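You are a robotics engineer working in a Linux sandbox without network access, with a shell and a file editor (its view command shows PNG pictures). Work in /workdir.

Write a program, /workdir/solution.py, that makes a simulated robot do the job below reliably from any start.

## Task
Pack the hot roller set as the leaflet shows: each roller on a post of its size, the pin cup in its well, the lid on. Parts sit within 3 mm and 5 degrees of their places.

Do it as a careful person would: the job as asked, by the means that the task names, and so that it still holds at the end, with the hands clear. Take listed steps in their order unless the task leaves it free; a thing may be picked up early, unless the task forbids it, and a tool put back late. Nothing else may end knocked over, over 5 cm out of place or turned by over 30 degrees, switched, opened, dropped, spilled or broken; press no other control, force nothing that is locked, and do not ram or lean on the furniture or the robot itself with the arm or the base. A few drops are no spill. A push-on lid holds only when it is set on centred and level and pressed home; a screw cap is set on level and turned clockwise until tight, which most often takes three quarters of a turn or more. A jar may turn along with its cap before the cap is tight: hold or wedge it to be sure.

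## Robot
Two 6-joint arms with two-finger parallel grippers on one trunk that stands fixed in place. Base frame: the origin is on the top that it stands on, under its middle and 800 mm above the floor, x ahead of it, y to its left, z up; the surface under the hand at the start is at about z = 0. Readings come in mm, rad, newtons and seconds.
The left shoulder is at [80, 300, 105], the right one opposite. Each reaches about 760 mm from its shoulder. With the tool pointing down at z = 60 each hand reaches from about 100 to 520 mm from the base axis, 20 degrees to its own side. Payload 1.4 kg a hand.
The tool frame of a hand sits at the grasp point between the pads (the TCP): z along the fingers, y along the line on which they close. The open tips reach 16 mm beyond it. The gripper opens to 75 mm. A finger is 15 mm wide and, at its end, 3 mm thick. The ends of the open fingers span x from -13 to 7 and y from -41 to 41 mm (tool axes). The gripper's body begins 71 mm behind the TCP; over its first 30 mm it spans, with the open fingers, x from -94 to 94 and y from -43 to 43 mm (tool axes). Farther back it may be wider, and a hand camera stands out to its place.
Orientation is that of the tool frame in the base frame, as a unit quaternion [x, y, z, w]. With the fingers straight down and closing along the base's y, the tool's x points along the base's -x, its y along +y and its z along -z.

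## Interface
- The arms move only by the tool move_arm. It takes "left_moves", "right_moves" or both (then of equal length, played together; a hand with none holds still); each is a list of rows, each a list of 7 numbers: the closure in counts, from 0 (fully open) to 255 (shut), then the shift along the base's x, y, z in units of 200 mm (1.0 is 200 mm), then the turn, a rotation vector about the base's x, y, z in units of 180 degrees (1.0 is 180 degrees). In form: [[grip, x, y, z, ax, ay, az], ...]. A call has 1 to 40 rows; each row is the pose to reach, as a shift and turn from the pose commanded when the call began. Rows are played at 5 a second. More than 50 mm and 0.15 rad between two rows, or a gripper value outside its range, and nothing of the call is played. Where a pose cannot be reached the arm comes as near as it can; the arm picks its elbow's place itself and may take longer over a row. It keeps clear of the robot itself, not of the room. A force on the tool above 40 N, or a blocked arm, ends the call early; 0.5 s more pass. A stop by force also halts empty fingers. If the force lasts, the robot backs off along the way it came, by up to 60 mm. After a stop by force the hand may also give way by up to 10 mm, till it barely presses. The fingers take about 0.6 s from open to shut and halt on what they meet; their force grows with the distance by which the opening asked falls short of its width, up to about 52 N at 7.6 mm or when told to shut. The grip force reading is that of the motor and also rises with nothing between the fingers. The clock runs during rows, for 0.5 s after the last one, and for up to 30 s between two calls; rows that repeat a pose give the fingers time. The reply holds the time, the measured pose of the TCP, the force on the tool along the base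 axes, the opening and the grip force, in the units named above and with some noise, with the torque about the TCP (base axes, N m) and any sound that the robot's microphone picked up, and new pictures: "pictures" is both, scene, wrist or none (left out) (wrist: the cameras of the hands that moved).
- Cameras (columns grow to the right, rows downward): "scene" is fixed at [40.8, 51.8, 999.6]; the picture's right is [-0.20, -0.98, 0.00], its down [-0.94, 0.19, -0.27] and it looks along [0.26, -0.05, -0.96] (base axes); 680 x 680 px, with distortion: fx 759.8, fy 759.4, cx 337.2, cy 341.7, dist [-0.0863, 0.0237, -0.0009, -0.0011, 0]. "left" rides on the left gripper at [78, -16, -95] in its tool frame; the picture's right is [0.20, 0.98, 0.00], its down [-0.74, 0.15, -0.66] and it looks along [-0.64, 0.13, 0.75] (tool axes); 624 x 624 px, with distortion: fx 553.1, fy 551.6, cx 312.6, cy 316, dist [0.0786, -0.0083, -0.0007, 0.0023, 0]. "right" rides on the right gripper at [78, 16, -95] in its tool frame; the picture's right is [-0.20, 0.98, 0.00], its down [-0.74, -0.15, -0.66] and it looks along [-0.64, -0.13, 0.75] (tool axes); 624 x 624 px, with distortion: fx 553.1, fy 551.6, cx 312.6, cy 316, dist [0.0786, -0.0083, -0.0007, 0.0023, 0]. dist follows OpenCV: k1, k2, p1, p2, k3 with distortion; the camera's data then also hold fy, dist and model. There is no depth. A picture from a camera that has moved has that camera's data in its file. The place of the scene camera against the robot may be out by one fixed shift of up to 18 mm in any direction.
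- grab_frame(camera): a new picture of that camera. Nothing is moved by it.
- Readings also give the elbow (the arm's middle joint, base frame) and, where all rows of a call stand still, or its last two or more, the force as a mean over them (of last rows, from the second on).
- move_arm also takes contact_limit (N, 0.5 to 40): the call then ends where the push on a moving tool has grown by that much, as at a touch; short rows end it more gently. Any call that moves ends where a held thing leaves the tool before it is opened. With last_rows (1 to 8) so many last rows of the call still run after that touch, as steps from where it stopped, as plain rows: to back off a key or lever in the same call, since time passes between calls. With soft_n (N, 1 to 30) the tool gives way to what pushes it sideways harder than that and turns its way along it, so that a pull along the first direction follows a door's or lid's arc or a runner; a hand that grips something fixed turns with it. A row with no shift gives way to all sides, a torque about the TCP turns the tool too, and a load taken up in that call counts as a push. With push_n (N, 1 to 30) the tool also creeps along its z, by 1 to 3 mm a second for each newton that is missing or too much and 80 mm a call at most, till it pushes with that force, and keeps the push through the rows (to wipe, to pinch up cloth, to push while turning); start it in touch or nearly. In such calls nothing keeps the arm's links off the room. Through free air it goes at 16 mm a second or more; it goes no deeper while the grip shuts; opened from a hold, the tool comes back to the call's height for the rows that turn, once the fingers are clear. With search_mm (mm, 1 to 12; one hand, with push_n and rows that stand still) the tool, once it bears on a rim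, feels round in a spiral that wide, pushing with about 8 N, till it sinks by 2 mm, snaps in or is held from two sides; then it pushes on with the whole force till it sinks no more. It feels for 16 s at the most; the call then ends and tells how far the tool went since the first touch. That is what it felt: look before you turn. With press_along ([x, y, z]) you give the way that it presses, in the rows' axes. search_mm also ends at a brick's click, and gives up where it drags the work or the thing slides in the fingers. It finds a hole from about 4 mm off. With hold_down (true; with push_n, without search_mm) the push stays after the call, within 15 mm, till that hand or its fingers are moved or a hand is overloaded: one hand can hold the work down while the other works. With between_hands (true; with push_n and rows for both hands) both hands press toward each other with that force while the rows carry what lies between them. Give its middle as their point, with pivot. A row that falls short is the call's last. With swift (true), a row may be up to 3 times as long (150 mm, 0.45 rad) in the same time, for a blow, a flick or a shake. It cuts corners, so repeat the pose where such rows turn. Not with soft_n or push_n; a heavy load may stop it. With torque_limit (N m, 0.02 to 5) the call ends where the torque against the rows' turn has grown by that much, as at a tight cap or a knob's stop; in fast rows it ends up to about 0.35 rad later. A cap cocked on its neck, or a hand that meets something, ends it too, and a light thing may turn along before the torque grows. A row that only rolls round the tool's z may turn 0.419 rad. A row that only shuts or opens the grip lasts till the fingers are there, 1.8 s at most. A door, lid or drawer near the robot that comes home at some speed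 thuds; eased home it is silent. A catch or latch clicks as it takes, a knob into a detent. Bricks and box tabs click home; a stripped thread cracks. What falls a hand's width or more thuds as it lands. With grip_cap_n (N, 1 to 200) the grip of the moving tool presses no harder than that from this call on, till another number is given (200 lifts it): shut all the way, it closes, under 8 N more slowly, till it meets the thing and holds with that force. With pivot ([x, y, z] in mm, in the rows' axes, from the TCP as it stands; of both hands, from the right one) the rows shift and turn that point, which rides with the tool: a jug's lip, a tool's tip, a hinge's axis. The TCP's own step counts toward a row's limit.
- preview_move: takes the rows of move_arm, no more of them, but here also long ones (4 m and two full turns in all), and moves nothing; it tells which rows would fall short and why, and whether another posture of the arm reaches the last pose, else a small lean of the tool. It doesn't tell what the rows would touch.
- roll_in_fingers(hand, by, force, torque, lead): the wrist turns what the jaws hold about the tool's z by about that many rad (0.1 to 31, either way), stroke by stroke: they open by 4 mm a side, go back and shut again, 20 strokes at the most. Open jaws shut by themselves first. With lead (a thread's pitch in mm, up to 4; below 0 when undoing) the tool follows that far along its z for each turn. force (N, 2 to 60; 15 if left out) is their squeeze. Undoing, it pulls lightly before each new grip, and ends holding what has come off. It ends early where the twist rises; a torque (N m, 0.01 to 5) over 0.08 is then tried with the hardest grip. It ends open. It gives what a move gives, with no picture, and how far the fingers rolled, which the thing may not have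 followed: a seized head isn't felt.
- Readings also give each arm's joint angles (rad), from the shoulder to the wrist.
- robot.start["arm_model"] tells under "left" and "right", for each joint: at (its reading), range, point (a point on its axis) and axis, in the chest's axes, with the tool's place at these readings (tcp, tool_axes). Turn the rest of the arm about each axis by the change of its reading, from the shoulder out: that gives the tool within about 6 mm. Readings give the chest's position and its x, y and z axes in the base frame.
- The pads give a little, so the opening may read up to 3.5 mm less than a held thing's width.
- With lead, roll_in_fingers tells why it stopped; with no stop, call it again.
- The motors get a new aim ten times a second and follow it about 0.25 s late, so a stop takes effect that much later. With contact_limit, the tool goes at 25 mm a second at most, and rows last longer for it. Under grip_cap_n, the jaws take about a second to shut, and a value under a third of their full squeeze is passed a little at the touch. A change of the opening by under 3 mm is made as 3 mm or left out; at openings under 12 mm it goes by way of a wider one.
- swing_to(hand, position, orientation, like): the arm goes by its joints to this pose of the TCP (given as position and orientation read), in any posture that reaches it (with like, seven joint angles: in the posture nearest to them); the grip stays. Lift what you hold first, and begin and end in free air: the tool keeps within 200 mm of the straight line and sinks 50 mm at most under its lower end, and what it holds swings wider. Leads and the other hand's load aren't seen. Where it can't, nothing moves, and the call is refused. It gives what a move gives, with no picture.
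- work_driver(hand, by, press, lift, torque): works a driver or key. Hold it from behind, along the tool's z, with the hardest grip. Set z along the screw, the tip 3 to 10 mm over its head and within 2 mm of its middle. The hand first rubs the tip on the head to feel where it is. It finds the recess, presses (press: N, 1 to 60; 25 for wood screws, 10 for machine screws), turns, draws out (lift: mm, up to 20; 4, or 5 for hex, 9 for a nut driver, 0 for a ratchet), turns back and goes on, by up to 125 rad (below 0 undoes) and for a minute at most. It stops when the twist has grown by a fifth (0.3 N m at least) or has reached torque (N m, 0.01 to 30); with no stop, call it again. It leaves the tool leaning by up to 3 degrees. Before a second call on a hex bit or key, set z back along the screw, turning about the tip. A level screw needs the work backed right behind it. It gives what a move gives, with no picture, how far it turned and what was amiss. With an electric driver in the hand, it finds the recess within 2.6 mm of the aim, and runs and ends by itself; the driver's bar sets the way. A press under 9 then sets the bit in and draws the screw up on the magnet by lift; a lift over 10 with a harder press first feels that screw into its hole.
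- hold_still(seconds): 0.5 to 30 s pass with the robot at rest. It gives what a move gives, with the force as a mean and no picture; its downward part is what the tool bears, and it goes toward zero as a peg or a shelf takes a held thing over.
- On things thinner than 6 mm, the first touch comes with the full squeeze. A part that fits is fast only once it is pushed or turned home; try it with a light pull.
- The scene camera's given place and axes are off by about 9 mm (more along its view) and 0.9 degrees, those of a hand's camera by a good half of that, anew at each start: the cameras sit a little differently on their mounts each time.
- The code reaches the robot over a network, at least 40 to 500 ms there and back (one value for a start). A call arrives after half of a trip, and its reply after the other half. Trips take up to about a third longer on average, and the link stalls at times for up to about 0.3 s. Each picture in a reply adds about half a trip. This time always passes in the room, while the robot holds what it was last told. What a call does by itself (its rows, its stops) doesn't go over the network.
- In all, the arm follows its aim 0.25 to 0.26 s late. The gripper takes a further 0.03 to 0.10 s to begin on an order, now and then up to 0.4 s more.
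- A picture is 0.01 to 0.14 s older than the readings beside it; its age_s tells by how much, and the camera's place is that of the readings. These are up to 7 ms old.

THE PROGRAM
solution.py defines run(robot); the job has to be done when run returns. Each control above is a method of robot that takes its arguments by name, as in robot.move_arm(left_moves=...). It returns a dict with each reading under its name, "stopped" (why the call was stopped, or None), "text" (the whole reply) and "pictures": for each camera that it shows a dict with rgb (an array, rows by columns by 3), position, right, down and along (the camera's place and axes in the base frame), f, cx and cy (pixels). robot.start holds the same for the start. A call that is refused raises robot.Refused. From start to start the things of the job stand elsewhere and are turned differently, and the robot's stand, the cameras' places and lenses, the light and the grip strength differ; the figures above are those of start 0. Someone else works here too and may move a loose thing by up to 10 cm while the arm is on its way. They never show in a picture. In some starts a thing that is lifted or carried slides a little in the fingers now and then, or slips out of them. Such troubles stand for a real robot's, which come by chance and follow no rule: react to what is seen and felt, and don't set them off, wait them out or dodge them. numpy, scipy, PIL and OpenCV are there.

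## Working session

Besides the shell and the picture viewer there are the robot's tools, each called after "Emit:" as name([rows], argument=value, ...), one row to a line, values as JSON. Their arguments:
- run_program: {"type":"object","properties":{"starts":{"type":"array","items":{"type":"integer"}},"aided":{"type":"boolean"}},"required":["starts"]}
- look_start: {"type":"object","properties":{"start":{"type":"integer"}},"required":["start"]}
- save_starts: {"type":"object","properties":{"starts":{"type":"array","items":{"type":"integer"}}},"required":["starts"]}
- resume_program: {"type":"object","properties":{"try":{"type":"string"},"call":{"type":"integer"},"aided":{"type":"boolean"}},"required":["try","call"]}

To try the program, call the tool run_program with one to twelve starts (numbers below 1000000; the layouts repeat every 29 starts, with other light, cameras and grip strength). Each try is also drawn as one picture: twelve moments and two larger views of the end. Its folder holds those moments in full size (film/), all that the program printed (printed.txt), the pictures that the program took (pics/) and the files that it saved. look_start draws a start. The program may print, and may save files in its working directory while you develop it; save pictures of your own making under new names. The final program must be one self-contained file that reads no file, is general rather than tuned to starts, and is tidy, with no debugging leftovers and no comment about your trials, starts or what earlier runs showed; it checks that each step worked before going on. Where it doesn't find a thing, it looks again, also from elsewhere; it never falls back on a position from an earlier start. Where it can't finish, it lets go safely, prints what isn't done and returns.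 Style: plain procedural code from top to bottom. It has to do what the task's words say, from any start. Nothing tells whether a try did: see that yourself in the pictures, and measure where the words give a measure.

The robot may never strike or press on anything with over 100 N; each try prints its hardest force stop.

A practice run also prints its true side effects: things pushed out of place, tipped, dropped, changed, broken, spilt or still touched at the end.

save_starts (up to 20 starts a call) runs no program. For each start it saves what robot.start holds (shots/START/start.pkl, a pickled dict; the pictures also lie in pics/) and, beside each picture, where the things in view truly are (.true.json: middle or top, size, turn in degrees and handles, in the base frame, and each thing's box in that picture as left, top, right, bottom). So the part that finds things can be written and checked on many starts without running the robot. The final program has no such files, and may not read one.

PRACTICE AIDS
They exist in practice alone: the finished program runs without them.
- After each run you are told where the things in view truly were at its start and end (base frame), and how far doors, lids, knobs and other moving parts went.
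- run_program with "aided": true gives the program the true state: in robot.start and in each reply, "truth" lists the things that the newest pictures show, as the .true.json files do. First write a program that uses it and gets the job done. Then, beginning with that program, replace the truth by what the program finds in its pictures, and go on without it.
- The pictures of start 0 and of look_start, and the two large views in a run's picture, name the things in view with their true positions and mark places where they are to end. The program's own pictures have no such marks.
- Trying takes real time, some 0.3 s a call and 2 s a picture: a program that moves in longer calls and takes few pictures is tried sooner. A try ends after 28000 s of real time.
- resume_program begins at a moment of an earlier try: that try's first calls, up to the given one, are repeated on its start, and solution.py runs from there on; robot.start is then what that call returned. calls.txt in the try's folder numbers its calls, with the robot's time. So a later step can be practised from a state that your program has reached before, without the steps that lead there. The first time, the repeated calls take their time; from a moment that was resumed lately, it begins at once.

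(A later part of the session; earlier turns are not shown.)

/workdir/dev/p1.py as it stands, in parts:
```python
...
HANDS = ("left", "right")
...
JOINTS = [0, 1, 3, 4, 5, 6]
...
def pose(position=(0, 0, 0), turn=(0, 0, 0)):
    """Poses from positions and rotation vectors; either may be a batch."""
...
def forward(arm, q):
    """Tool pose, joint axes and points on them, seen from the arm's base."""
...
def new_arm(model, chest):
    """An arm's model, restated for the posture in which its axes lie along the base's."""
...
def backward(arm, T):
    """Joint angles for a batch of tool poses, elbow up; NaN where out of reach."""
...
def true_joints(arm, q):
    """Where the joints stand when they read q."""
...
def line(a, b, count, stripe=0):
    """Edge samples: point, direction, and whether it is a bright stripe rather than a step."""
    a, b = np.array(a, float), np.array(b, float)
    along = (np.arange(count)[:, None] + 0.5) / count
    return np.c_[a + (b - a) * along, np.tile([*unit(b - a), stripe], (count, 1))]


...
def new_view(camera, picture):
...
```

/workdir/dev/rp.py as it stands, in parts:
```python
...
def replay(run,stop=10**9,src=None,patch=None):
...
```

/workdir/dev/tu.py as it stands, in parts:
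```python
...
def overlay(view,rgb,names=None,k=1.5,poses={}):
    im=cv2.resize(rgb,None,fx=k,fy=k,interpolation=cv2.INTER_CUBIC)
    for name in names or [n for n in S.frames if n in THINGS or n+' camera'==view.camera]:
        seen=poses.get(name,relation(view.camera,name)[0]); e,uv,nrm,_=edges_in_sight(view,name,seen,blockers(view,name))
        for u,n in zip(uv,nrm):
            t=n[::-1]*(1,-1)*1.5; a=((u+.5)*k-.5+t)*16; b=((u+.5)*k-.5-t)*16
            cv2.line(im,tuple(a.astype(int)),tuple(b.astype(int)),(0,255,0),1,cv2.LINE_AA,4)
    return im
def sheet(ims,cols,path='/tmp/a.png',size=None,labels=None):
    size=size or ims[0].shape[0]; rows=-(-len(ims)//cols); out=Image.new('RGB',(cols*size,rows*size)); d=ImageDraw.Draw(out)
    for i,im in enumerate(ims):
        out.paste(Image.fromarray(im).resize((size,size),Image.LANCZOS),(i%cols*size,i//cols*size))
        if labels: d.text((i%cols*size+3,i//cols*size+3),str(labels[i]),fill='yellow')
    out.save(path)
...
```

Emit:
run_program(starts=[0,2])

```text
start 0: the program ran to its end; ended at 440 s after 248 calls; force stops 0; side effects: none; picture: runs/007_start0/film.png
truly, at the start (base frame, mm): roller case middle [303.0, -100.0, 52.0], turned -90.0 degrees; large hair roller middle [223.0, 90.0, 36.0], turned -90.0 degrees; large hair roller middle [303.0, 230.0, 36.0], turned -90.0 degrees; large hair roller middle [383.0, 160.0, 36.0], turned -90.0 degrees; medium hair roller middle [223.0, 160.0, 36.0], turned -90.0 degrees; medium hair roller middle [303.0, 90.0, 36.0], turned -90.0 degrees; medium hair roller middle [383.0, 230.0, 36.0], turned -90.0 degrees; small hair roller middle [223.0, 230.0, 36.0], turned -90.0 degrees; small hair roller middle [383.0, 90.0, 36.0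], turned -90.0 degrees; small hair roller middle [303.0, 160.0, 36.0], turned -90.0 degrees; pin cup middle [181.0, -30.0, 25.0], turned -180.0 degrees; clear roller lid middle [303.0, -365.0, 58.0], turned -180.0 degrees; grey work mat middle [303.0, -100.0, 3.0], turned -90.0 degrees; roller leaflet middle [567.0, -100.0, 133.0], turned -90.0 degrees
truly, at the end (base frame, mm): roller case middle [303.0, -100.0, 52.0], turned -90.0 degrees; large hair roller middle [347.0, -125.0, 80.0], turned -150.0 degrees; large hair roller middle [347.0, -15.0, 80.0], turned -120.0 degrees; large hair roller middle [347.0, -70.0, 80.0], turned -130.0 degrees; medium hair roller middle [299.0, -125.0, 80.0], turned -140.0 degrees; medium hair roller middle [298.0, -70.0, 80.0], turned -120.0 degrees; medium hair roller middle [298.0, -15.0, 80.0], turned -99.0 degrees; small hair roller middle [223.0, 230.0, 36.0], turned -90.0 degrees; small hair roller middle [258.0, -15.0, 80.0], turned -150.0 degrees; small hair roller middle [257.0, -70.0, 80.0], turned -150.0 degrees; pin cup middle [181.0, -30.0, 25.0], turned -180.0 degrees; clear roller lid middle [303.0, -365.0, 58.0], turned -180.0 degrees; polish lid middle [230.0, -740.0, 15.0], turned -90.0 degrees; polish tin middle [230.0, -740.0, 8.0], turned -90.0 degrees; grey work mat middle [303.0, -100.0, 3.0], turned -90.0 degrees; shoe brush middle [325.0, -800.0, 20.0], turned -85.0 degrees

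       ~~~~^^^^^
  File "solution.py", line 1296, in g
    try: r = f(*a, **k)
             ~^^^^^^^^^
  File "solution.py", line 1148, in take
    raise Setback(f"the fingers closed to {S.arms[hand].width:.0f} mm on the {name}")
<run_path>.Setback: the fingers closed to 0 mm on the small roller 1

calls 248 pics 40 packed 8 setbacks 1

start 2: the program ran to its end; ended at 228 s after 143 calls; force stops 0; side effects: roller medium is still touched; picture: runs/007_start2/film.png
truly, at the start (base frame, mm): roller case middle [303.0, -150.0, 52.0], turned -90.0 degrees; large hair roller middle [223.0, 40.0, 36.0], turned -90.0 degrees; large hair roller middle [303.0, 180.0, 36.0], turned -90.0 degrees; large hair roller middle [383.0, 110.0, 36.0], turned -90.0 degrees; medium hair roller middle [223.0, 110.0, 36.0], turned -90.0 degrees; medium hair roller middle [303.0, 40.0, 36.0], turned -90.0 degrees; medium hair roller middle [383.0, 180.0, 36.0], turned -90.0 degrees; small hair roller middle [223.0, 180.0, 36.0], turned -90.0 degrees; small hair roller middle [383.0, 40.0, 36.0], turned -90.0 degrees; small hair roller middle [303.0, 110.0, 36.0], turned -90.0 degrees; pin cup middle [106.0, 39.0, 20.0], turned -86.0 degrees; clear roller lid middle [303.0, -415.0, 58.0], turned -180.0 degrees; grey work mat middle [303.0, -150.0, 3.0], turned -90.0 degrees; roller leaflet middle [567.0, -150.0, 133.0], turned -90.0 degrees
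truly, at the end (base frame, mm): roller case middle [303.0, -150.0, 52.0], turned -90.0 degrees; large hair roller middle [347.0, -120.0, 80.0], turned -141.0 degrees; large hair roller middle [347.0, -65.0, 80.0], turned -111.0 degrees; large hair roller middle [347.0, -175.0, 80.0], turned -115.0 degrees; medium hair roller middle [295.0, -174.0, 135.0], turned -150.0 degrees; medium hair roller middle [303.0, 40.0, 36.0], turned -90.0 degrees; medium hair roller middle [299.0, -65.0, 80.0], turned -104.0 degrees; small hair roller middle [223.0, 180.0, 36.0], turned -90.0 degrees; small hair roller middle [383.0, 40.0, 36.0], turned -90.0 degrees; small hair roller middle [303.0, 110.0, 36.0], turned -90.0 degrees; pin cup middle [106.0, 39.0, 20.0], turned -86.0 degrees; clear roller lid middle [303.0, -415.0, 58.0], turned -180.0 degrees; grey work mat middle [303.0, -150.0, 3.0], turned -90.0 degrees; roller leaflet middle [567.0, -150.0, 133.0], turned -90.0 degrees
= f(*a, **k)
             ~^^^^^^^^^
  File "solution.py", line 1219, in seat
    look_in_hand(name)
    ~~~~~~~~~~~~^^^^^^
  File "solution.py", line 1176, in look_in_hand
    raise Setback(f"the {name} is not seen in the fingers")
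<run_path>.Setback: the medium roller 1 is not seen in the fingers

calls 143 pics 26 packed 4 setbacks 1
```

```bash
cd /workdir; grep -v "^ \|Traceback" runs/007_start0/trace.txt | cut -c1-150 | sed -n '22,52p'; echo ...; grep -v "^ \|Traceback" runs/007_start0/trace.txt | cut -c1-150 | tail -22; grep -v "^ \|Traceback" runs/007_start2/trace.txt | cut -c1-150 | tail -24
```

```text
[17] travel left [348.7 -16.9 164.8] err [ 0.7 -4.2 -2.3  0.1 -0.1  0. ] F[ 1.8 -1.4  1.7] w34.7 t47.1
[18] look left ok ce mt ld BAD 
[18] follow large roller 2 True l2:113/.68/.3 left [ 16.5   0.3  44.7 -19.5   0.2   0. ]
[19]   glide  [348.6 -17.5 151.5] err [ 0.5  1.6 -4.6 -0.1  0.5 -0.2] F[ 2.9 -2.8  1.6] w34.7 t49.2
[20]   glide  [348.6 -17.5 151.5] err [ 0.5  0.4  4.4  0.1 -0.2 -0.2] F[-0.4  0.9 -2.3] w34.7 t50.5
[21]   glide  [348.6 -17.5 151.5] err [-0.1 -0.4 -1.5  0.  -0.3  0. ] F[ 1.7 -2.1  0.9] w34.7 t51.6
[22]   glide  [348.6 -17.5 151.5] err [-0.8  1.7  1.2 -0.1  0.4 -0. ] F[-3.1  2.4 -2.5] w34.7 t52.9
[23]   glide  [348.6 -17.5 151.5] err [ 0.2 -1.8 -1.6  0.3 -0.2  0. ] F[0.8 0.  0.6] w34.7 t54.1
[24]   glide  [348.6 -17.5 151.5] err [-0.2  2.2  0.4 -0.4  0.5 -0.1] F[-1.2  0.7 -1.8] w34.7 t55.2
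[25] look left ok ce mt ld BAD 
[25] follow large roller 2 True l2:112/.69/.3 left [ 16.5   0.3  44.6 -19.4   0.1   0. ]
[26]   glide  [348.7 -17.6 149.4] err [ 0.3 -0.7 -0.3  0.2 -0.3 -0. ] F[ 3.3 -2.1  0.8] w34.7 t57.2
[27]   glide  [348.7 -17.6 149.4] err [-0.7  0.4  1.8 -0.3  0.   0.2] F[-2.5  3.8 -1.7] w34.7 t58.4
[28]   glide  [348.7 -17.6 149.4] err [-0.8 -2.  -2.3  0.5  0.   0.1] F[-0.2 -0.1  1. ] w34.7 t59.6
[29]   glide  [348.7 -17.6 149.4] err [ 2.4  1.4 -1.  -0.2 -0.1 -0.2] F[ 2.3 -2.8 -0.1] w34.7 t60.8
[30]   glide  [348.7 -17.6 149.4] err [-0.9  0.3 -0.4  0.1  0.2  0. ] F[-2.5  3.6 -4.2] w34.7 t62.2
[31]   glide  [348.7 -17.6 149.4] err [ 0.3 -0.6  0.6 -0.1 -0.2  0. ] F[-1.8  0.7 -1.9] w34.7 t63.4
[32]   glide PRESS [348.7 -17.6 134.4] err [-0.5  0.  -0.8  0.1  0.   0. ] F[ 2.8 -4.2  1.5] w34.7 t65.6
[33]   glide PRESS [348.7 -17.6  94.7] err [-1.1  1.1  3.6 -0.1  0.1 -0. ] F[ 1.9 -2.   0.9] w34.7 t68.0
[34] grip (43.1,) F[ 1.6 -0.7 -1. ] w42.6 t69.3
[36] look left ok ce mt ld BAD 
[36] follow large roller 2 True l2:125/.73/.6 case [ 43.6  85.5  44.3  -0.1   0.1 -29.9]
[36] == seat large roller 2 True
[36] plan large roller 1 [223.4  87.6   5. ] right cost 0.9 gap 9 pitch 10 None
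[36] plan large roller 3 [383.5 158.4   5.1] left cost 2.0 gap 9 pitch 25 None
[37] travel left [383.5 158.3  95.1] err [ 0.1 -2.2 -1.6  0.   0.1 -0.1] F[ 0.1 -0.1  2.2] w53.7 t75.2
[38] look left ok mt m3 s3 BAD 
[38] follow large roller 3 True l3:112/.73/.9 None [383.2 158.1   5.1   0.    0.2   0. ]
[39]   glide  [383.3 158.1  85.1] err [-0.3 -0.1 -0.4  0.1  0.1  0.1] F[ 1.1 -1.1  2.9] w53.7 t77.2
[40]   glide  [383.3 158.1  55.1] err [ 0.6 -0.6  1.  -0.1  0.1 -0.1] F[ 1.6 -0.1  1.7] w53.7 t79.0
[41]   glide  [383.3 158.1  55.1] err [ 0.  -0.5 -0.7  0.3  0.1  0.5] F[ 3.6 -1.3  0.8] w53.7 t80.2
...
[232] plan small roller 1 [224.4 227.8   5. ] left cost 2.4 gap 9 pitch 25 None
[233] travel left [224.5 227.7  95. ] err [-0.4 -1.5  1.  -0.1 -1.  -0.2] F[-0.6 -1.4  0.6] w40.2 t423.4
[234] look left ok mt BAD 
[234] follow small roller 1 True s1:118/.67/.9 None [224.4 227.7   5.   -0.1   0.1  -0. ]
[235]   glide  [224.5 227.7  85. ] err [-0.2 -1.5 11.4 -0.2 -1.1 -0.1] F[-0.2 -1.4  1.7] w40.2 t425.1
[236]   glide  [224.5 227.7  85. ] err [-0.3 -0.7 10.7 -0.3 -1.  -0.4] F[-0.6 -1.7  0. ] w40.2 t426.3
[237]   glide  [224.5 227.7  85. ] err [-0.4 -0.4 10.4 -0.4 -1.  -0.4] F[-1.5 -0.7  1.4] w40.2 t427.2
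[238]   glide  [224.5 227.7  85. ] err [-0.4 -0.4 10.4 -0.4 -1.  -0.4] F[ 1.5 -0.6  0.6] w40.2 t428.2
[239]   glide  [224.5 227.7  85. ] err [-0.4 -0.4 10.4 -0.4 -1.  -0.4] F[ 0.1 -0.3  1.7] w40.2 t429.2
[240]   glide  [224.5 227.7  85. ] err [-0.4 -0.4 10.4 -0.4 -1.  -0.4] F[ 0.6 -2.1  1. ] w40.2 t430.2
[241]   glide  [224.5 227.7  55. ] err [-0.4 -0.4 40.4 -0.4 -1.  -0.4] F[ 0.3 -0.8  0.7] w40.2 t431.2
[242]   glide  [224.5 227.7  55. ] err [-0.4 -0.4 40.4 -0.4 -1.  -0.4] F[ 0.7 -1.   1.1] w40.2 t432.2
[243]   glide  [224.5 227.7  55. ] err [-0.4 -0.4 40.4 -0.4 -1.  -0.4] F[ 0.3 -0.3  0.8] w40.2 t433.2
[244]   glide  [224.5 227.7  55. ] err [-0.4 -0.4 40.4 -0.4 -1.  -0.4] F[ 0.2 -0.9  0.3] w40.2 t434.2
[245]   glide  [224.5 227.7  55. ] err [-0.4 -0.4 40.4 -0.4 -1.  -0.4] F[ 0.1 -0.5  1.1] w40.2 t435.2
[246]   glide  [224.5 227.7  55. ] err [-0.4 -0.4 40.4 -0.4 -1.  -0.4] F[ 0.4 -2.   1.5] w40.2 t436.2
[247]   glide  [224.5 227.7  55. ] err [-0.4 -0.4 40.4 -0.4 -1.  -0.4] F[-0.2 -1.4  1.1] w40.2 t437.2
[248] grip (0, 28) F[-0.6 -0.7  0.6] w0.0 t440.2
[248] SETBACK in take the fingers closed to 0 mm on the small roller 1
<run_path>.Setback: the fingers closed to 0 mm on the small roller 1

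[248] packed 8 cpu 27 {'case': [305.4, -102.1, 5.0, 0.0, 0.1, 0.2], 'cup': [184.1, -33.1, -0.5, 1.0, 1.9, 89.8], 'lid': [306.0, -367.5, 4.5, 0.3, 0.2,
[128]   glide  [218.9 108.9  78.1] err [ 0.  -0.2 -1.  -0.1  0.  -0.3] F[-1.5 -2.2 -1.2] w28.1 t208.9
[128] == take medium roller 1 True
[129] travel right [ 294.  -175.9  165.3] err [ 0.7  0.4  5.  -0.2 -0.8  0.4] F[1.7 1.4 2. ] w28.1 t214.0
[130] look right ok ce mt l1 l3 ld BAD l2:30/.72/.2
[130] follow medium roller 1 True m1:114/.55/.7 right [ 6.1 -1.7 49.5 -8.6  1.1 -0. ]
[131]   glide  [ 293.3 -175.1  154. ] err [ 0.  -0.2 -2.   0.2  0.3 -0.2] F[0.1 1.1 0.5] w28.1 t216.2
[132]   glide  [ 293.3 -175.1  154. ] err [-0.9  0.5  2.5 -0.3 -0.1  0. ] F[-0.5  0.9 -1.7] w28.1 t217.2
[133]   glide  [ 293.3 -175.1  154. ] err [ 0.5 -0.3 -0.3  0.  -0.4 -0. ] F[-0.2  0.1  2.4] w28.1 t218.6
[134] look right ok ce mt l1 l3 ld BAD 
[134] follow medium roller 1 True m1:118/.56/.7 right [ 6.4 -1.4 48.2 -7.8  1.  -0. ]
[135]   glide  [ 294.6 -175.3  150.8] err [-0.2 -0.  -1.4  0.3  0.6 -0.1] F[-3.5 -0.3 -2.2] w28.1 t220.2
[136]   glide  [ 294.6 -175.3  150.8] err [ 0.5  0.4  0.  -0.3 -0.4  0. ] F[2.1 0.8 1. ] w28.1 t221.1
[137]   glide  [ 294.6 -175.3  150.8] err [-1.7 -0.7  0.7  0.2  0.1 -0. ] F[-2.5 -1.3 -1.3] w28.1 t222.1
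[138]   glide  [ 294.6 -175.3  150.8] err [ 1.7  1.2 -0.4 -0.1  0.  -0.1] F[-2.   0.1 -1.3] w28.1 t223.1
[139]   glide  [ 294.6 -175.3  150.8] err [ 1.4 -0.7  0.2  0.  -0.1  0.5] F[2.8 2.1 1. ] w28.1 t224.0
[140]   glide  [ 294.6 -175.3  150.8] err [-2.4 -0.7 -0.2  0.1  0.2 -0.2] F[2.1 0.8 0.2] w28.1 t225.0
[141]   glide PRESS [ 294.6 -175.3  135.8] err [-1.4 -0.5 11.8 -0.2 -0.7  0.1] F[ 0.4  1.  10.2] w28.1 t226.9
[142]   glide  [ 294.6 -175.3  152.8] err [-1.5  0.1  0.3 -0.2  0.1 -0.1] F[-3.1  0.2 -2.1] w28.1 t227.9
[143] look right ok ce mt l1 l3 ld BAD 
[143] follow medium roller 1 False m1:116/.54/.7 right [ 6.4 -1.4 48.2 -7.8  1.  -0. ]
[143] SETBACK in seat the medium roller 1 is not seen in the fingers
<run_path>.Setback: the medium roller 1 is not seen in the fingers

[143] packed 4 cpu 18 {'case': [299.0, -150.9, 5.2, -0.1, -0.1, -0.0], 'cup': [102.4, 41.6, -0.8, 4.4, -2.3, 3.4], 'lid': [298.2, -416.3, 4.7, 0.7, 0.
```

View /workdir/runs/007_start0/film.png

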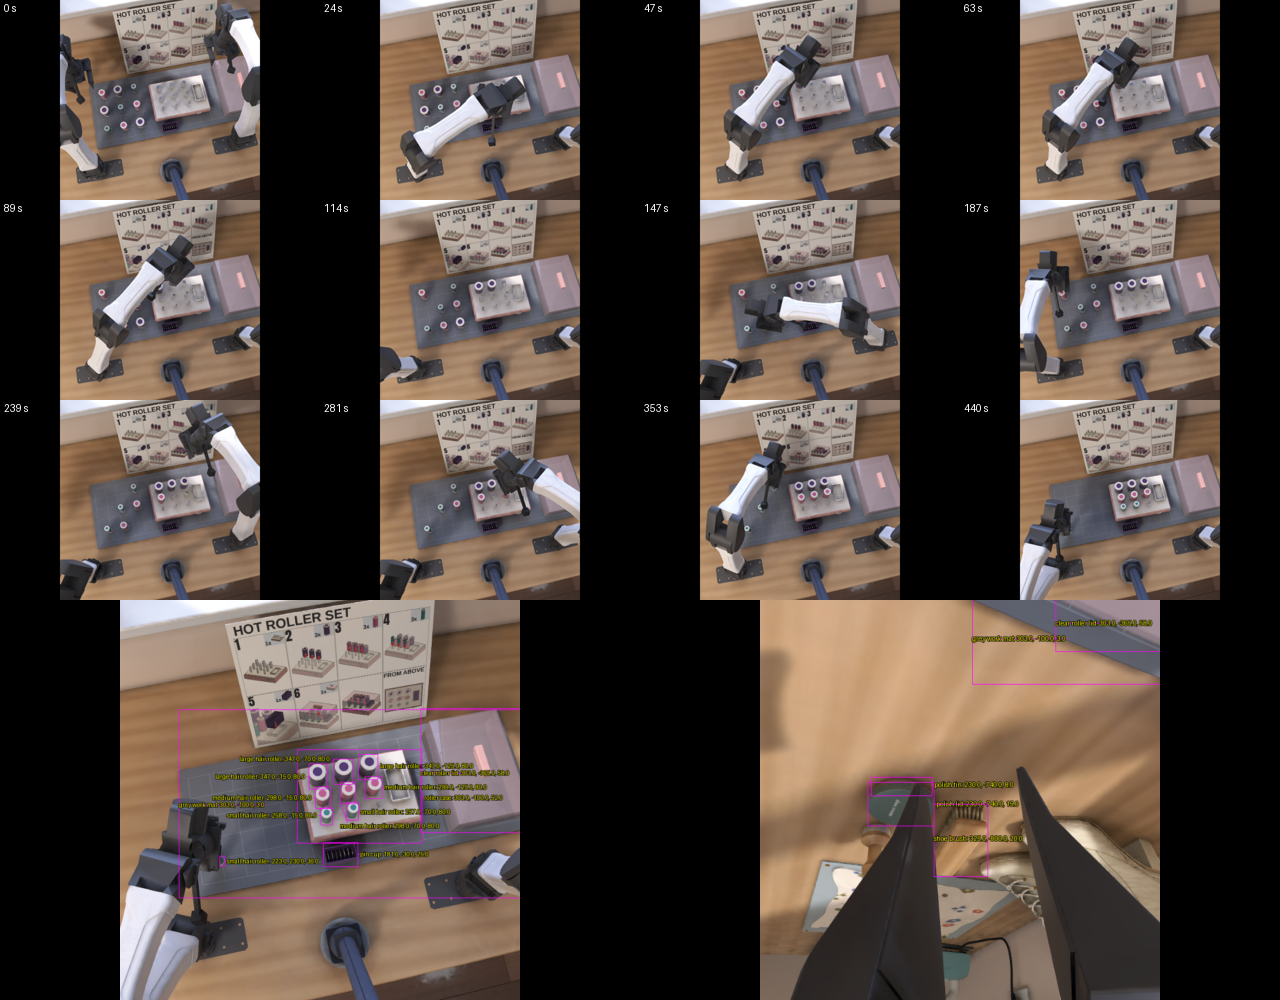

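```bash
cd /workdir; python3 - <<'E'
import pickle,numpy as np
st,L=pickle.load(open('runs/007_start0/log.pkl','rb'))
for i in (232,234,235,240):
    print(i+1,L[i][2]['text'][:900]); print()
import re,collections
c=collections.Counter()
for run in ('007_start0','007_start2'):
  st,L=pickle.load(open(f'runs/{run}/log.pkl','rb'))
  for i,(k,a,r) in enumerate(L):
    for l in r['text'].split('\n'):
        if not re.match(r'(time_s|left_|right_|chest)',l): c[re.sub(r'[\d.]+','#',l)[:200]]+=1
for k,v in c.items(): print(v,k)
print(st['arm_model']['left'])
E
```

```text
233 time_s: 423.4
left_position: [226.6, 232.9, 96.0]
left_orientation: [0.188, 0.958, -0.017, 0.216]
left_force: [-0.6, -1.4, 0.6]
left_ft_torque: [0.01, 0.02, 0.0]
left_gripper_width: 40.2
left_finger_force: 0.0
left_joint angles: [0.44, -0.616, 0.0, 2.379, 0.948, 1.641, 0.037]
left_elbow: [-59.8, 355.9, 319.9]
right_position: [192.6, -477.2, 195.8]
right_orientation: [0.468, 0.875, -0.066, 0.101]
right_force: [1.1, 0.1, 0.5]
right_ft_torque: [-0.01, 0.0, -0.03]
right_gripper_width: 35.8
right_finger_force: 0.0
right_joint angles: [-0.911, -0.204, 0.0, 1.709, 1.398, 1.609, 0.066]
right_elbow: [40.0, -274.1, 364.0]
left joints allow a turn about the tool's z of: [0.0, -2.269]
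chest position: [0.1, -0.0, 105.0]
chest axes: [[1.0, 0.0, 0.0], [0.0, 1.0, 0.0], [0.0, 0.0, 1.0]]

235 time_s: 425.1
left_position: [226.5, 233.0, 95.9]
left_orientation: [0.188, 0.958, -0.017, 0.216]
left_force: [-0.2, -1.4, 1.7]
left_ft_torque: [-0.02, 0.01, 0.0]
left_gripper_width: 40.2
left_finger_force: 0.1
left_joint angles: [0.44, -0.616, 0.0, 2.379, 0.948, 1.641, 0.037]
left_elbow: [-59.8, 355.9, 319.9]
left hand out of reach, approached as far as the arm can: row 1 (row 1: the arm would meet the robot's body; short by 9.0 mm and 0.035 rad)
right_position: [192.6, -477.2, 195.8]
right_orientation: [0.468, 0.875, -0.066, 0.101]
right_force: [0.6, -0.1, -0.3]
right_ft_torque: [-0.01, -0.02, -0.01]
right_gripper_width: 35.8
right_finger_force: 0.1
right_joint angles: [-0.911, -0.204, 0.0, 1.709, 1.398, 1.609, 0.066]
right_elbow: [40.0, -274.1, 364.0]
left joints allow a turn about the tool's z of: [0.0, -2.269]
chest position: [0.1, -0.0, 105.0]
chest axes: [[1.0, 0.0, 0.0], [0.0, 1.

236 time_s: 426.3
left_position: [226.8, 233.3, 95.5]
left_orientation: [0.186, 0.959, -0.017, 0.215]
left_force: [-0.6, -1.7, 0.0]
left_ft_torque: [0.0, 0.02, 0.06]
left_gripper_width: 40.2
left_finger_force: 0.0
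left_joint angles: [0.436, -0.616, 0.0, 2.381, 0.948, 1.641, 0.038]
left_elbow: [-59.8, 355.9, 319.9]
left hand out of reach, approached as far as the arm can: row 1 (row 1: the arm would meet the robot's body; short by 5.0 mm and 0.017 rad)
right_position: [192.6, -477.2, 195.8]
right_orientation: [0.468, 0.875, -0.066, 0.101]
right_force: [1.1, 0.5, 0.2]
right_ft_torque: [-0.06, 0.0, -0.05]
right_gripper_width: 35.8
right_finger_force: 0.1
right_joint angles: [-0.911, -0.204, 0.0, 1.709, 1.398, 1.609, 0.066]
right_elbow: [40.0, -274.1, 364.0]
left joints allow a turn about the tool's z of: [0.0, -2.269]
chest position: [0.1, -0.0, 105.0]
chest axes: [[1.0, 0.0, 0.0], [0.0, 1.0, 0

241 time_s: 431.2
left_position: [226.8, 233.7, 95.3]
left_orientation: [0.185, 0.959, -0.017, 0.215]
left_force: [0.3, -0.8, 0.7]
left_ft_torque: [0.0, 0.03, 0.04]
left_gripper_width: 40.2
left_finger_force: 0.0
left_joint angles: [0.435, -0.616, 0.0, 2.382, 0.948, 1.641, 0.038]
left_elbow: [-59.8, 355.9, 319.9]
left hand out of reach, approached as far as the arm can: row 1 (row 1: the arm would meet the robot's body; short by 7.0 mm and 0.0 rad)
right_position: [192.6, -477.2, 195.6]
right_orientation: [0.468, 0.875, -0.066, 0.101]
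right_force: [0.9, -0.2, 0.8]
right_ft_torque: [-0.01, 0.03, 0.01]
right_gripper_width: 35.8
right_finger_force: 0.1
right_joint angles: [-0.911, -0.204, 0.0, 1.709, 1.398, 1.609, 0.066]
right_elbow: [39.1, -272.9, 364.0]
left joints allow a turn about the tool's z of: [0.0, -2.269]
chest position: [0.1, -0.0, 105.0]
chest axes: [[1.0, 0.0, 0.0], [0.0, 1.0, 0.0

180 left joints allow a turn about the tool's z of: [#, -#]
145 right joints allow a turn about the tool's z of: [#, -#]
66 taken
13 left hand out of reach, approached as far as the arm can: row # (row #: the arm would meet the robot's body; short by # mm and # rad)
{'at': [0.00838, 0.44087, 0.0, 1.33605, 1.3823, 1.56259, 0.01082], 'range': [[-2.58309, 3.01942], [-1.53589, 2.05949], [0.0, 0.0], [0.03491, 3.05433], [-1.53589, 1.53589], [0.03491, 3.10669], [-2.05949, 2.05949]], 'point': [[60.0, 300.0, -40.9], [80.0, 299.8, 0.0], [80.0, 299.8, 0.0], [192.6, 298.9, 238.8], [444.7, 296.7, 247.4], [482.9, 296.4, 172.7], [442.8, 296.5, 138.1]], 'axis': [[0.0, 0.0, -1.0], [0.0084, 1.0, 0.0], [0.0, 0.0, 0.0], [0.0084, 1.0, 0.0], [0.0084, 1.0, 0.0], [0.9998, -0.0084, -0.0176], [0.0177, 0.0081, 0.9998]], 'slides': [False, False, False, False, False, False, False], 'tcp': [396.5, 295.3, 7.9], 'tool_axes': [[-0.9998, -0.0024, 0.0177], [-0.0025, 1.0, -0.008], [-0.0177, -0.0081, -0.9998]]}
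```

```bash
cd /workdir/dev; cat > u2.py <<'E'
import pickle,sys,glob
exec(open('p1.py').read()); np.set_printoptions(precision=2,suppress=True,linewidth=200)
def series(run):
    st,L=pickle.load(open(glob.glob(f'/workdir/runs/{run}*')[0]+'/log.pkl','rb'))
    out={}
    for h in HANDS:
        arm=new_arm(st['arm_model'][h],np.array(st['chest position'],float)); q=np.array(st[h+'_joint angles'])[JOINTS]
        C=forward(arm,q)[0]; rec=[]; cq=q
        for i,(k,a,r) in enumerate(L):
            if k!='move_arm': continue
            if 'out of reach' in r['text'] or r['stopped']: break
            q2=np.array(r[h+'_joint angles'])[JOINTS]
            if h+'_moves' in a:
                R=np.array(a[h+'_moves']); T=pose(C[:3,3]+200*R[:,1:4],R[:,4:]*np.pi); T[:,:3,:3]=T[:,:3,:3]@C[:3,:3]
                path=backward(arm,T); rec.append(dict(i=i+1,c0=cq,path=path,q0=q,q=q2,w=r[h+'_gripper_width'],F=r[h+'_force'],bend=true_joints(arm,q2)-q2,t=r['time_s'])); C=T[-1]; cq=path[-1]
            q=q2
        out[h]=rec
    return out
if __name__=='__main__':
    s=series(sys.argv[1])[sys.argv[2]]
    for r in s[int(sys.argv[3]):int(sys.argv[4])]:
        print(r['i'],len(r['path']),'dc',np.degrees(r['path'][-1]-r['c0']),'dq',np.degrees(r['q']-r['q0']),'lead',np.degrees(r['path'][-1]-r['q']))
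E
python3 u2.py 007_start0 left 3 45
```

```text
7 9 dc [11.59  9.83 -7.89  5.68 16.68 42.54] dq [11.52  9.51 -7.39  5.21 16.1  42.  ] lead [ 0.2   0.73 -0.86  0.24  0.44  0.34]
9 18 dc [-28.24  -5.77  12.1  -11.55 -39.12 -93.01] dq [-27.79  -4.3   10.89 -10.77 -38.04 -92.19] lead [-0.25 -0.74  0.35 -0.55 -0.64 -0.49]
11 20 dc [-21.1  -24.51  40.96 -16.42  25.3   48.44] dq [-21.54 -26.01  40.85 -16.33  24.52  47.73] lead [ 0.19  0.76  0.46 -0.64  0.14  0.22]
13 3 dc [-1.16  1.24  2.1  -2.5  -2.   -1.32] dq [-0.8   1.32  2.35 -2.81 -1.38 -0.8 ] lead [-0.17  0.68  0.21 -0.33 -0.48 -0.3 ]
14 5 dc [ 0.78  1.52  5.46 -7.01  1.05  1.07] dq [ 0.34  1.72  5.21 -6.59  0.46  0.46] lead [ 0.27  0.49  0.46 -0.75  0.11  0.32]
15 3 dc [0. 0. 0. 0. 0. 0.] dq [ 0.    0.29  0.29 -0.52  0.    0.  ] lead [ 0.27  0.2   0.17 -0.24  0.11  0.32]
16 5 dc [-0.74 -2.71 -5.75  7.03  0.01 -0.86] dq [-0.34 -2.01 -4.7   6.53  0.    0.  ] lead [-0.13 -0.51 -0.88  0.26  0.12 -0.54]
17 17 dc [ 31.57  40.73 -66.03  25.26   0.11   1.77] dq [ 31.63  41.08 -67.78  26.18   0.11   1.43] lead [-0.18 -0.86  0.87 -0.67  0.11 -0.21]
19 3 dc [-1.05 -1.63  4.8  -3.23 -0.   -0.  ] dq [-0.8  -1.6   5.79 -3.78  0.11  0.  ] lead [-0.43 -0.88 -0.11 -0.12 -0.01 -0.21]
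20 2 dc [ 0.87 -0.02 -2.07  1.42 -0.91  0.02] dq [ 0.29  0.   -2.01  1.38 -0.4   0.  ] lead [ 0.15 -0.9  -0.18 -0.07 -0.51 -0.19]
21 2 dc [ 0.19 -0.1   2.23 -1.71  1.07 -0.02] dq [ 0.23 -0.4   2.01 -1.72  0.29 -0.11] lead [ 0.11 -0.59  0.05 -0.07  0.28 -0.1 ]
22 2 dc [-0.76  1.57 -2.01  1.73 -0.   -0.  ] dq [-0.4   0.4  -1.26  1.6   0.11  0.  ] lead [-0.25  0.58 -0.69  0.06  0.16 -0.1 ]
23 2 dc [ 0.75 -0.01  1.44 -1.58 -0.9  -0.  ] dq [ 0.4   0.11  0.57 -1.26 -0.52  0.  ] lead [ 0.1   0.46  0.18 -0.25 -0.23 -0.1 ]
24 2 dc [-0.76 -1.27 -1.25  1.37  1.19  0.01] dq [-0.4   0.   -0.57  1.26  0.8   0.  ] lead [-0.25 -0.82 -0.5  -0.15  0.16 -0.09]
26 2 dc [ 0.75 -0.16  1.88 -1.95 -1.26  0.03] dq [ 0.29 -0.29  1.09 -1.6  -0.69  0.11] lead [ 0.21 -0.69  0.29 -0.49 -0.41 -0.18]
27 2 dc [ 0.07  1.4  -1.48  1.41  1.11 -0.02] dq [ 0.23  0.11 -0.63  0.92  0.69 -0.11] lead [ 0.06  0.59 -0.55 -0.    0.02 -0.08]
28 2 dc [-0.87  0.12  1.33 -1.23 -1.26  0.  ] dq [-0.4   0.29  0.52 -0.8  -0.97  0.  ] lead [-0.41  0.43  0.26 -0.43 -0.26 -0.08]
29 2 dc [-0.08 -1.45 -1.27  1.24  1.39  0.  ] dq [-0.4  -0.23  0.    0.11  0.69 -0.11] lead [-0.09 -0.8  -1.01  0.7   0.44  0.04]
30 2 dc [ 1.04  0.   -0.3   0.36 -0.96  0.25] dq [ 0.69 -0.06 -0.11  0.4  -0.23  0.23] lead [ 0.27 -0.73 -1.2   0.65 -0.29  0.06]
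31 2 dc [-0.76  1.16 -0.05 -0.99  0.95 -0.02] dq [-0.29  0.   -0.17 -0.29  0.23  0.  ] lead [-0.21  0.43 -1.07 -0.05  0.42  0.04]
32 7 dc [-0.   -1.89  5.76 -3.7  -0.95  0.04] dq [ 0.   -0.74  4.87 -3.84 -0.29  0.  ] lead [-0.21 -0.72 -0.19  0.08 -0.23  0.08]
33 8 dc [ 0.72 -0.77 10.17 -9.42  0.91  0.05] dq [ 0.4  -0.8   9.22 -8.37  0.4   0.17] lead [ 0.11 -0.69  0.76 -0.97  0.27 -0.04]
34 3 dc [ 0.   -0.   -0.42  0.8  -0.    0.  ] dq [0.   0.   0.11 0.   0.17 0.  ] lead [ 0.11 -0.69  0.23 -0.17  0.1  -0.04]
35 5 dc [ -0.71   1.76 -11.29  10.4   -0.01  -0.81] dq [ -0.4    0.23 -10.14   9.68  -0.11  -0.69] lead [-0.2   0.84 -0.92  0.54  0.2  -0.16]
37 12 dc [-22.59 -21.38  41.2  -24.7    2.58   7.03] dq [-23.03 -21.08  39.94 -23.89   2.52   6.7 ] lead [ 0.24  0.54  0.34 -0.27  0.26  0.16]
39 3 dc [-0.56  0.26  1.86 -1.79 -1.17 -1.31] dq [-0.17  0.29  1.89 -1.72 -0.52 -0.69] lead [-0.15  0.52  0.31 -0.34 -0.4  -0.47]
40 5 dc [ 0.75  1.68  5.08 -6.89  1.03  0.97] dq [ 0.46  1.78  4.7  -6.47  0.4   0.46] lead [ 0.15  0.42  0.7  -0.75  0.22  0.05]
41 2 dc [-0.8  -1.44  0.51 -0.42 -1.04 -1.03] dq [-0.4  -0.06  0.4  -0.4  -0.57 -0.8 ] lead [-0.25 -0.96  0.81 -0.76 -0.25 -0.18]
42 3 dc [0. 0. 0. 0. 0. 0.] dq [-0.06 -0.4   0.52 -0.4  -0.11  0.  ] lead [-0.19 -0.56  0.29 -0.36 -0.13 -0.18]
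43 5 dc [-0.09 -1.82 -5.4   6.6  -0.   -0.03] dq [-0.11 -1.55 -4.53  6.07 -0.11  0.  ] lead [-0.17 -0.83 -0.58  0.17 -0.02 -0.21]
44 17 dc [ 27.71  29.47 -59.2   29.8   -6.   -11.4 ] dq [ 27.5   29.45 -60.91  30.71  -5.79 -11.17] lead [ 0.04 -0.81  1.13 -0.74 -0.24 -0.44]
46 3 dc [-0.8  -0.93  4.3  -2.7   1.14  0.89] dq [-0.4  -0.74  5.1  -2.98  0.69  0.29] lead [-0.36 -0.99  0.33 -0.46  0.21  0.16]
47 2 dc [-0.01 -0.19 -1.87  1.15 -1.27 -0.92] dq [-0.11 -0.17 -1.09  0.8  -0.8  -0.4 ] lead [-0.26 -1.01 -0.45 -0.12 -0.25 -0.36]
49 2 dc [ 0.67 -0.27  2.4  -2.05  1.25  0.91] dq [ 0.29 -0.52  1.78 -1.72  0.69  0.4 ] lead [ 0.12 -0.76  0.17 -0.45  0.31  0.15]
50 2 dc [ 0.08  1.53 -1.67  1.43 -1.18 -1.  ] dq [ 0.    0.11 -0.34  0.63 -0.86 -0.8 ] lead [ 0.2   0.66 -1.15  0.34 -0.02 -0.04]
51 2 dc [ 0.09  0.28 -0.3   0.01  1.39  1.33] dq [ 0.11  0.29 -0.92  0.4   1.09  1.09] lead [ 0.18  0.65 -0.53 -0.05  0.29  0.2 ]
52 2 dc [ 0.   -0.    1.74 -1.31 -1.39 -1.3 ] dq [ 0.    0.11  0.69 -0.8  -0.8  -0.57] lead [ 0.18  0.54  0.52 -0.56 -0.3  -0.52]
53 2 dc [ 0.   -1.32 -1.    1.16  1.11  0.01] dq [ 0.11 -0.11 -0.29  0.86  0.8  -0.11] lead [ 0.06 -0.67 -0.19 -0.26  0.01 -0.4 ]
54 2 dc [-0.71 -0.1   1.38 -1.38 -1.37  0.85] dq [-0.52  0.    0.29 -0.69 -1.09  0.29] lead [-0.13 -0.77  0.9  -0.95 -0.27  0.16]
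55 6 dc [ 0.78 -1.08  5.06 -3.93  1.39 -0.88] dq [ 0.4  -1.2   6.02 -4.58  0.8  -0.17] lead [ 0.25 -0.65 -0.06 -0.29  0.31 -0.55]
56 8 dc [ 0.09 -1.22 10.99 -9.78 -0.84  0.89] dq [ 0.23 -1.2   9.8  -8.71  0.    0.29] lead [ 0.11 -0.67  1.14 -1.37 -0.53  0.06]
57 3 dc [ 0.   -0.   -0.11  0.39  0.12 -0.  ] dq [ 0.   -0.29  0.8  -0.63  0.    0.  ] lead [ 0.12 -0.38  0.22 -0.34 -0.41  0.06]
```

```bash
cd /workdir/dev; cat > u1.py <<'E'
from rp import *
g=replay(sys.argv[1],int(sys.argv[2]) if len(sys.argv)>2 else 10**9); globals().update(g)
cam,p=LAST; view=new_view(cam,p)
sheet([p['rgb'],overlay(view,p['rgb'])],2,size=800)
E
python3 u1.py 007_start2 && echo ok
```

```text
ok
```

View /tmp/a.png

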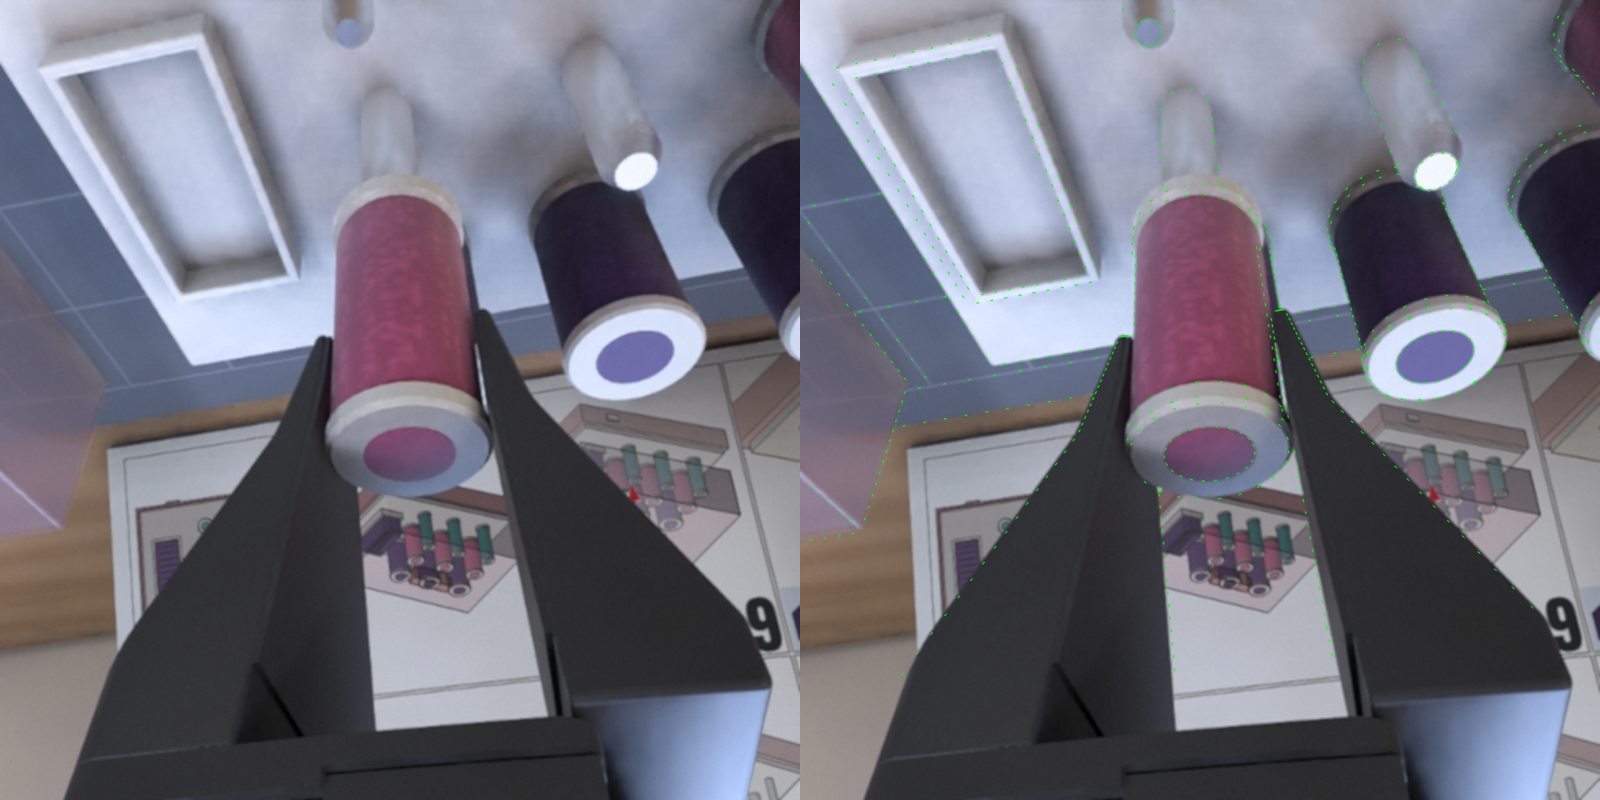

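```bash
cd /workdir/dev; cat > plot.py <<'E'
from PIL import Image, ImageDraw
import numpy as np
def plots(panels,cols,w=420,h=260,path='/tmp/a.png'):
    rows=-(-len(panels)//cols); im=Image.new('RGB',(cols*w,rows*h),'white'); d=ImageDraw.Draw(im)
    for n,(title,sets) in enumerate(panels):
        x0,y0=n%cols*w,n//cols*h; X=np.concatenate([s[0] for s in sets]); Y=np.concatenate([s[1] for s in sets])
        if not len(X): continue
        a,b,c,e=X.min(),X.max()+1e-6,Y.min(),Y.max()+1e-6
        px=lambda x:x0+35+(x-a)/(b-a)*(w-45); py=lambda y:y0+h-18-(y-c)/(e-c)*(h-36)
        d.rectangle([x0+35,y0+18,x0+w-10,y0+h-18],outline='gray'); d.text((x0+40,y0+3),title,fill='black')
        for t in np.linspace(a,b,5): d.text((px(t)-12,y0+h-15),f'{t:.3g}',fill='black')
        for t in np.linspace(c,e,5): d.text((x0+2,py(t)-5),f'{t:.2g}',fill='black')
        if c<0<e: d.line([px(a),py(0),px(b),py(0)],fill='lightgray')
        for s,col in zip(sets,['red','blue','green','orange','purple','black','cyan','magenta']):
            if len(s)>2: d.line([(px(x),py(y)) for x,y in zip(s[0],s[1])],fill=col)
            for x,y in zip(s[0],s[1]): d.ellipse([px(x)-1.6,py(y)-1.6,px(x)+1.6,py(y)+1.6],fill=col)
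    im.save(path)
E
cat > u3.py <<'E'
from u2 import *
from plot import plots
P=[]
data=[series('007_start0')['left'],series('007_start0')['right'],series('007_start2')['right']]
for j in range(6):
  for s in data:
    A=[]
    for r in s:
        p=np.degrees(np.r_[r['c0'][j],r['path'][:,j]]); d=np.diff(p); k=np.flatnonzero(np.abs(d)>0.05)
        if not len(k) or r['F'][2]>6: continue
        sg=np.sign(d[k[-1]]); n=k[-1]
        while n>0 and d[n-1]*sg>-0.01: n-=1
        run=abs(p[-1]-p[n]); dq=np.degrees(r['q'][j]-r['q0'][j])
        if n==0 and dq*sg<0.2: continue
        if n>0 and run<2.5: continue
        A.append((sg,abs(d[k[-1]]),np.degrees(r['path'][-1,j]-r['q'][j]),np.degrees(r['q'][j]),run))
    A=np.array(A); P.append((f'joint {j} lead vs last step',[(np.log10(A[A[:,0]==g,1]),A[A[:,0]==g,2]) for g in (1,-1)]))
plots(P,3,460,200)
E
python3 u3.py && echo ok
```

```text
ok
```

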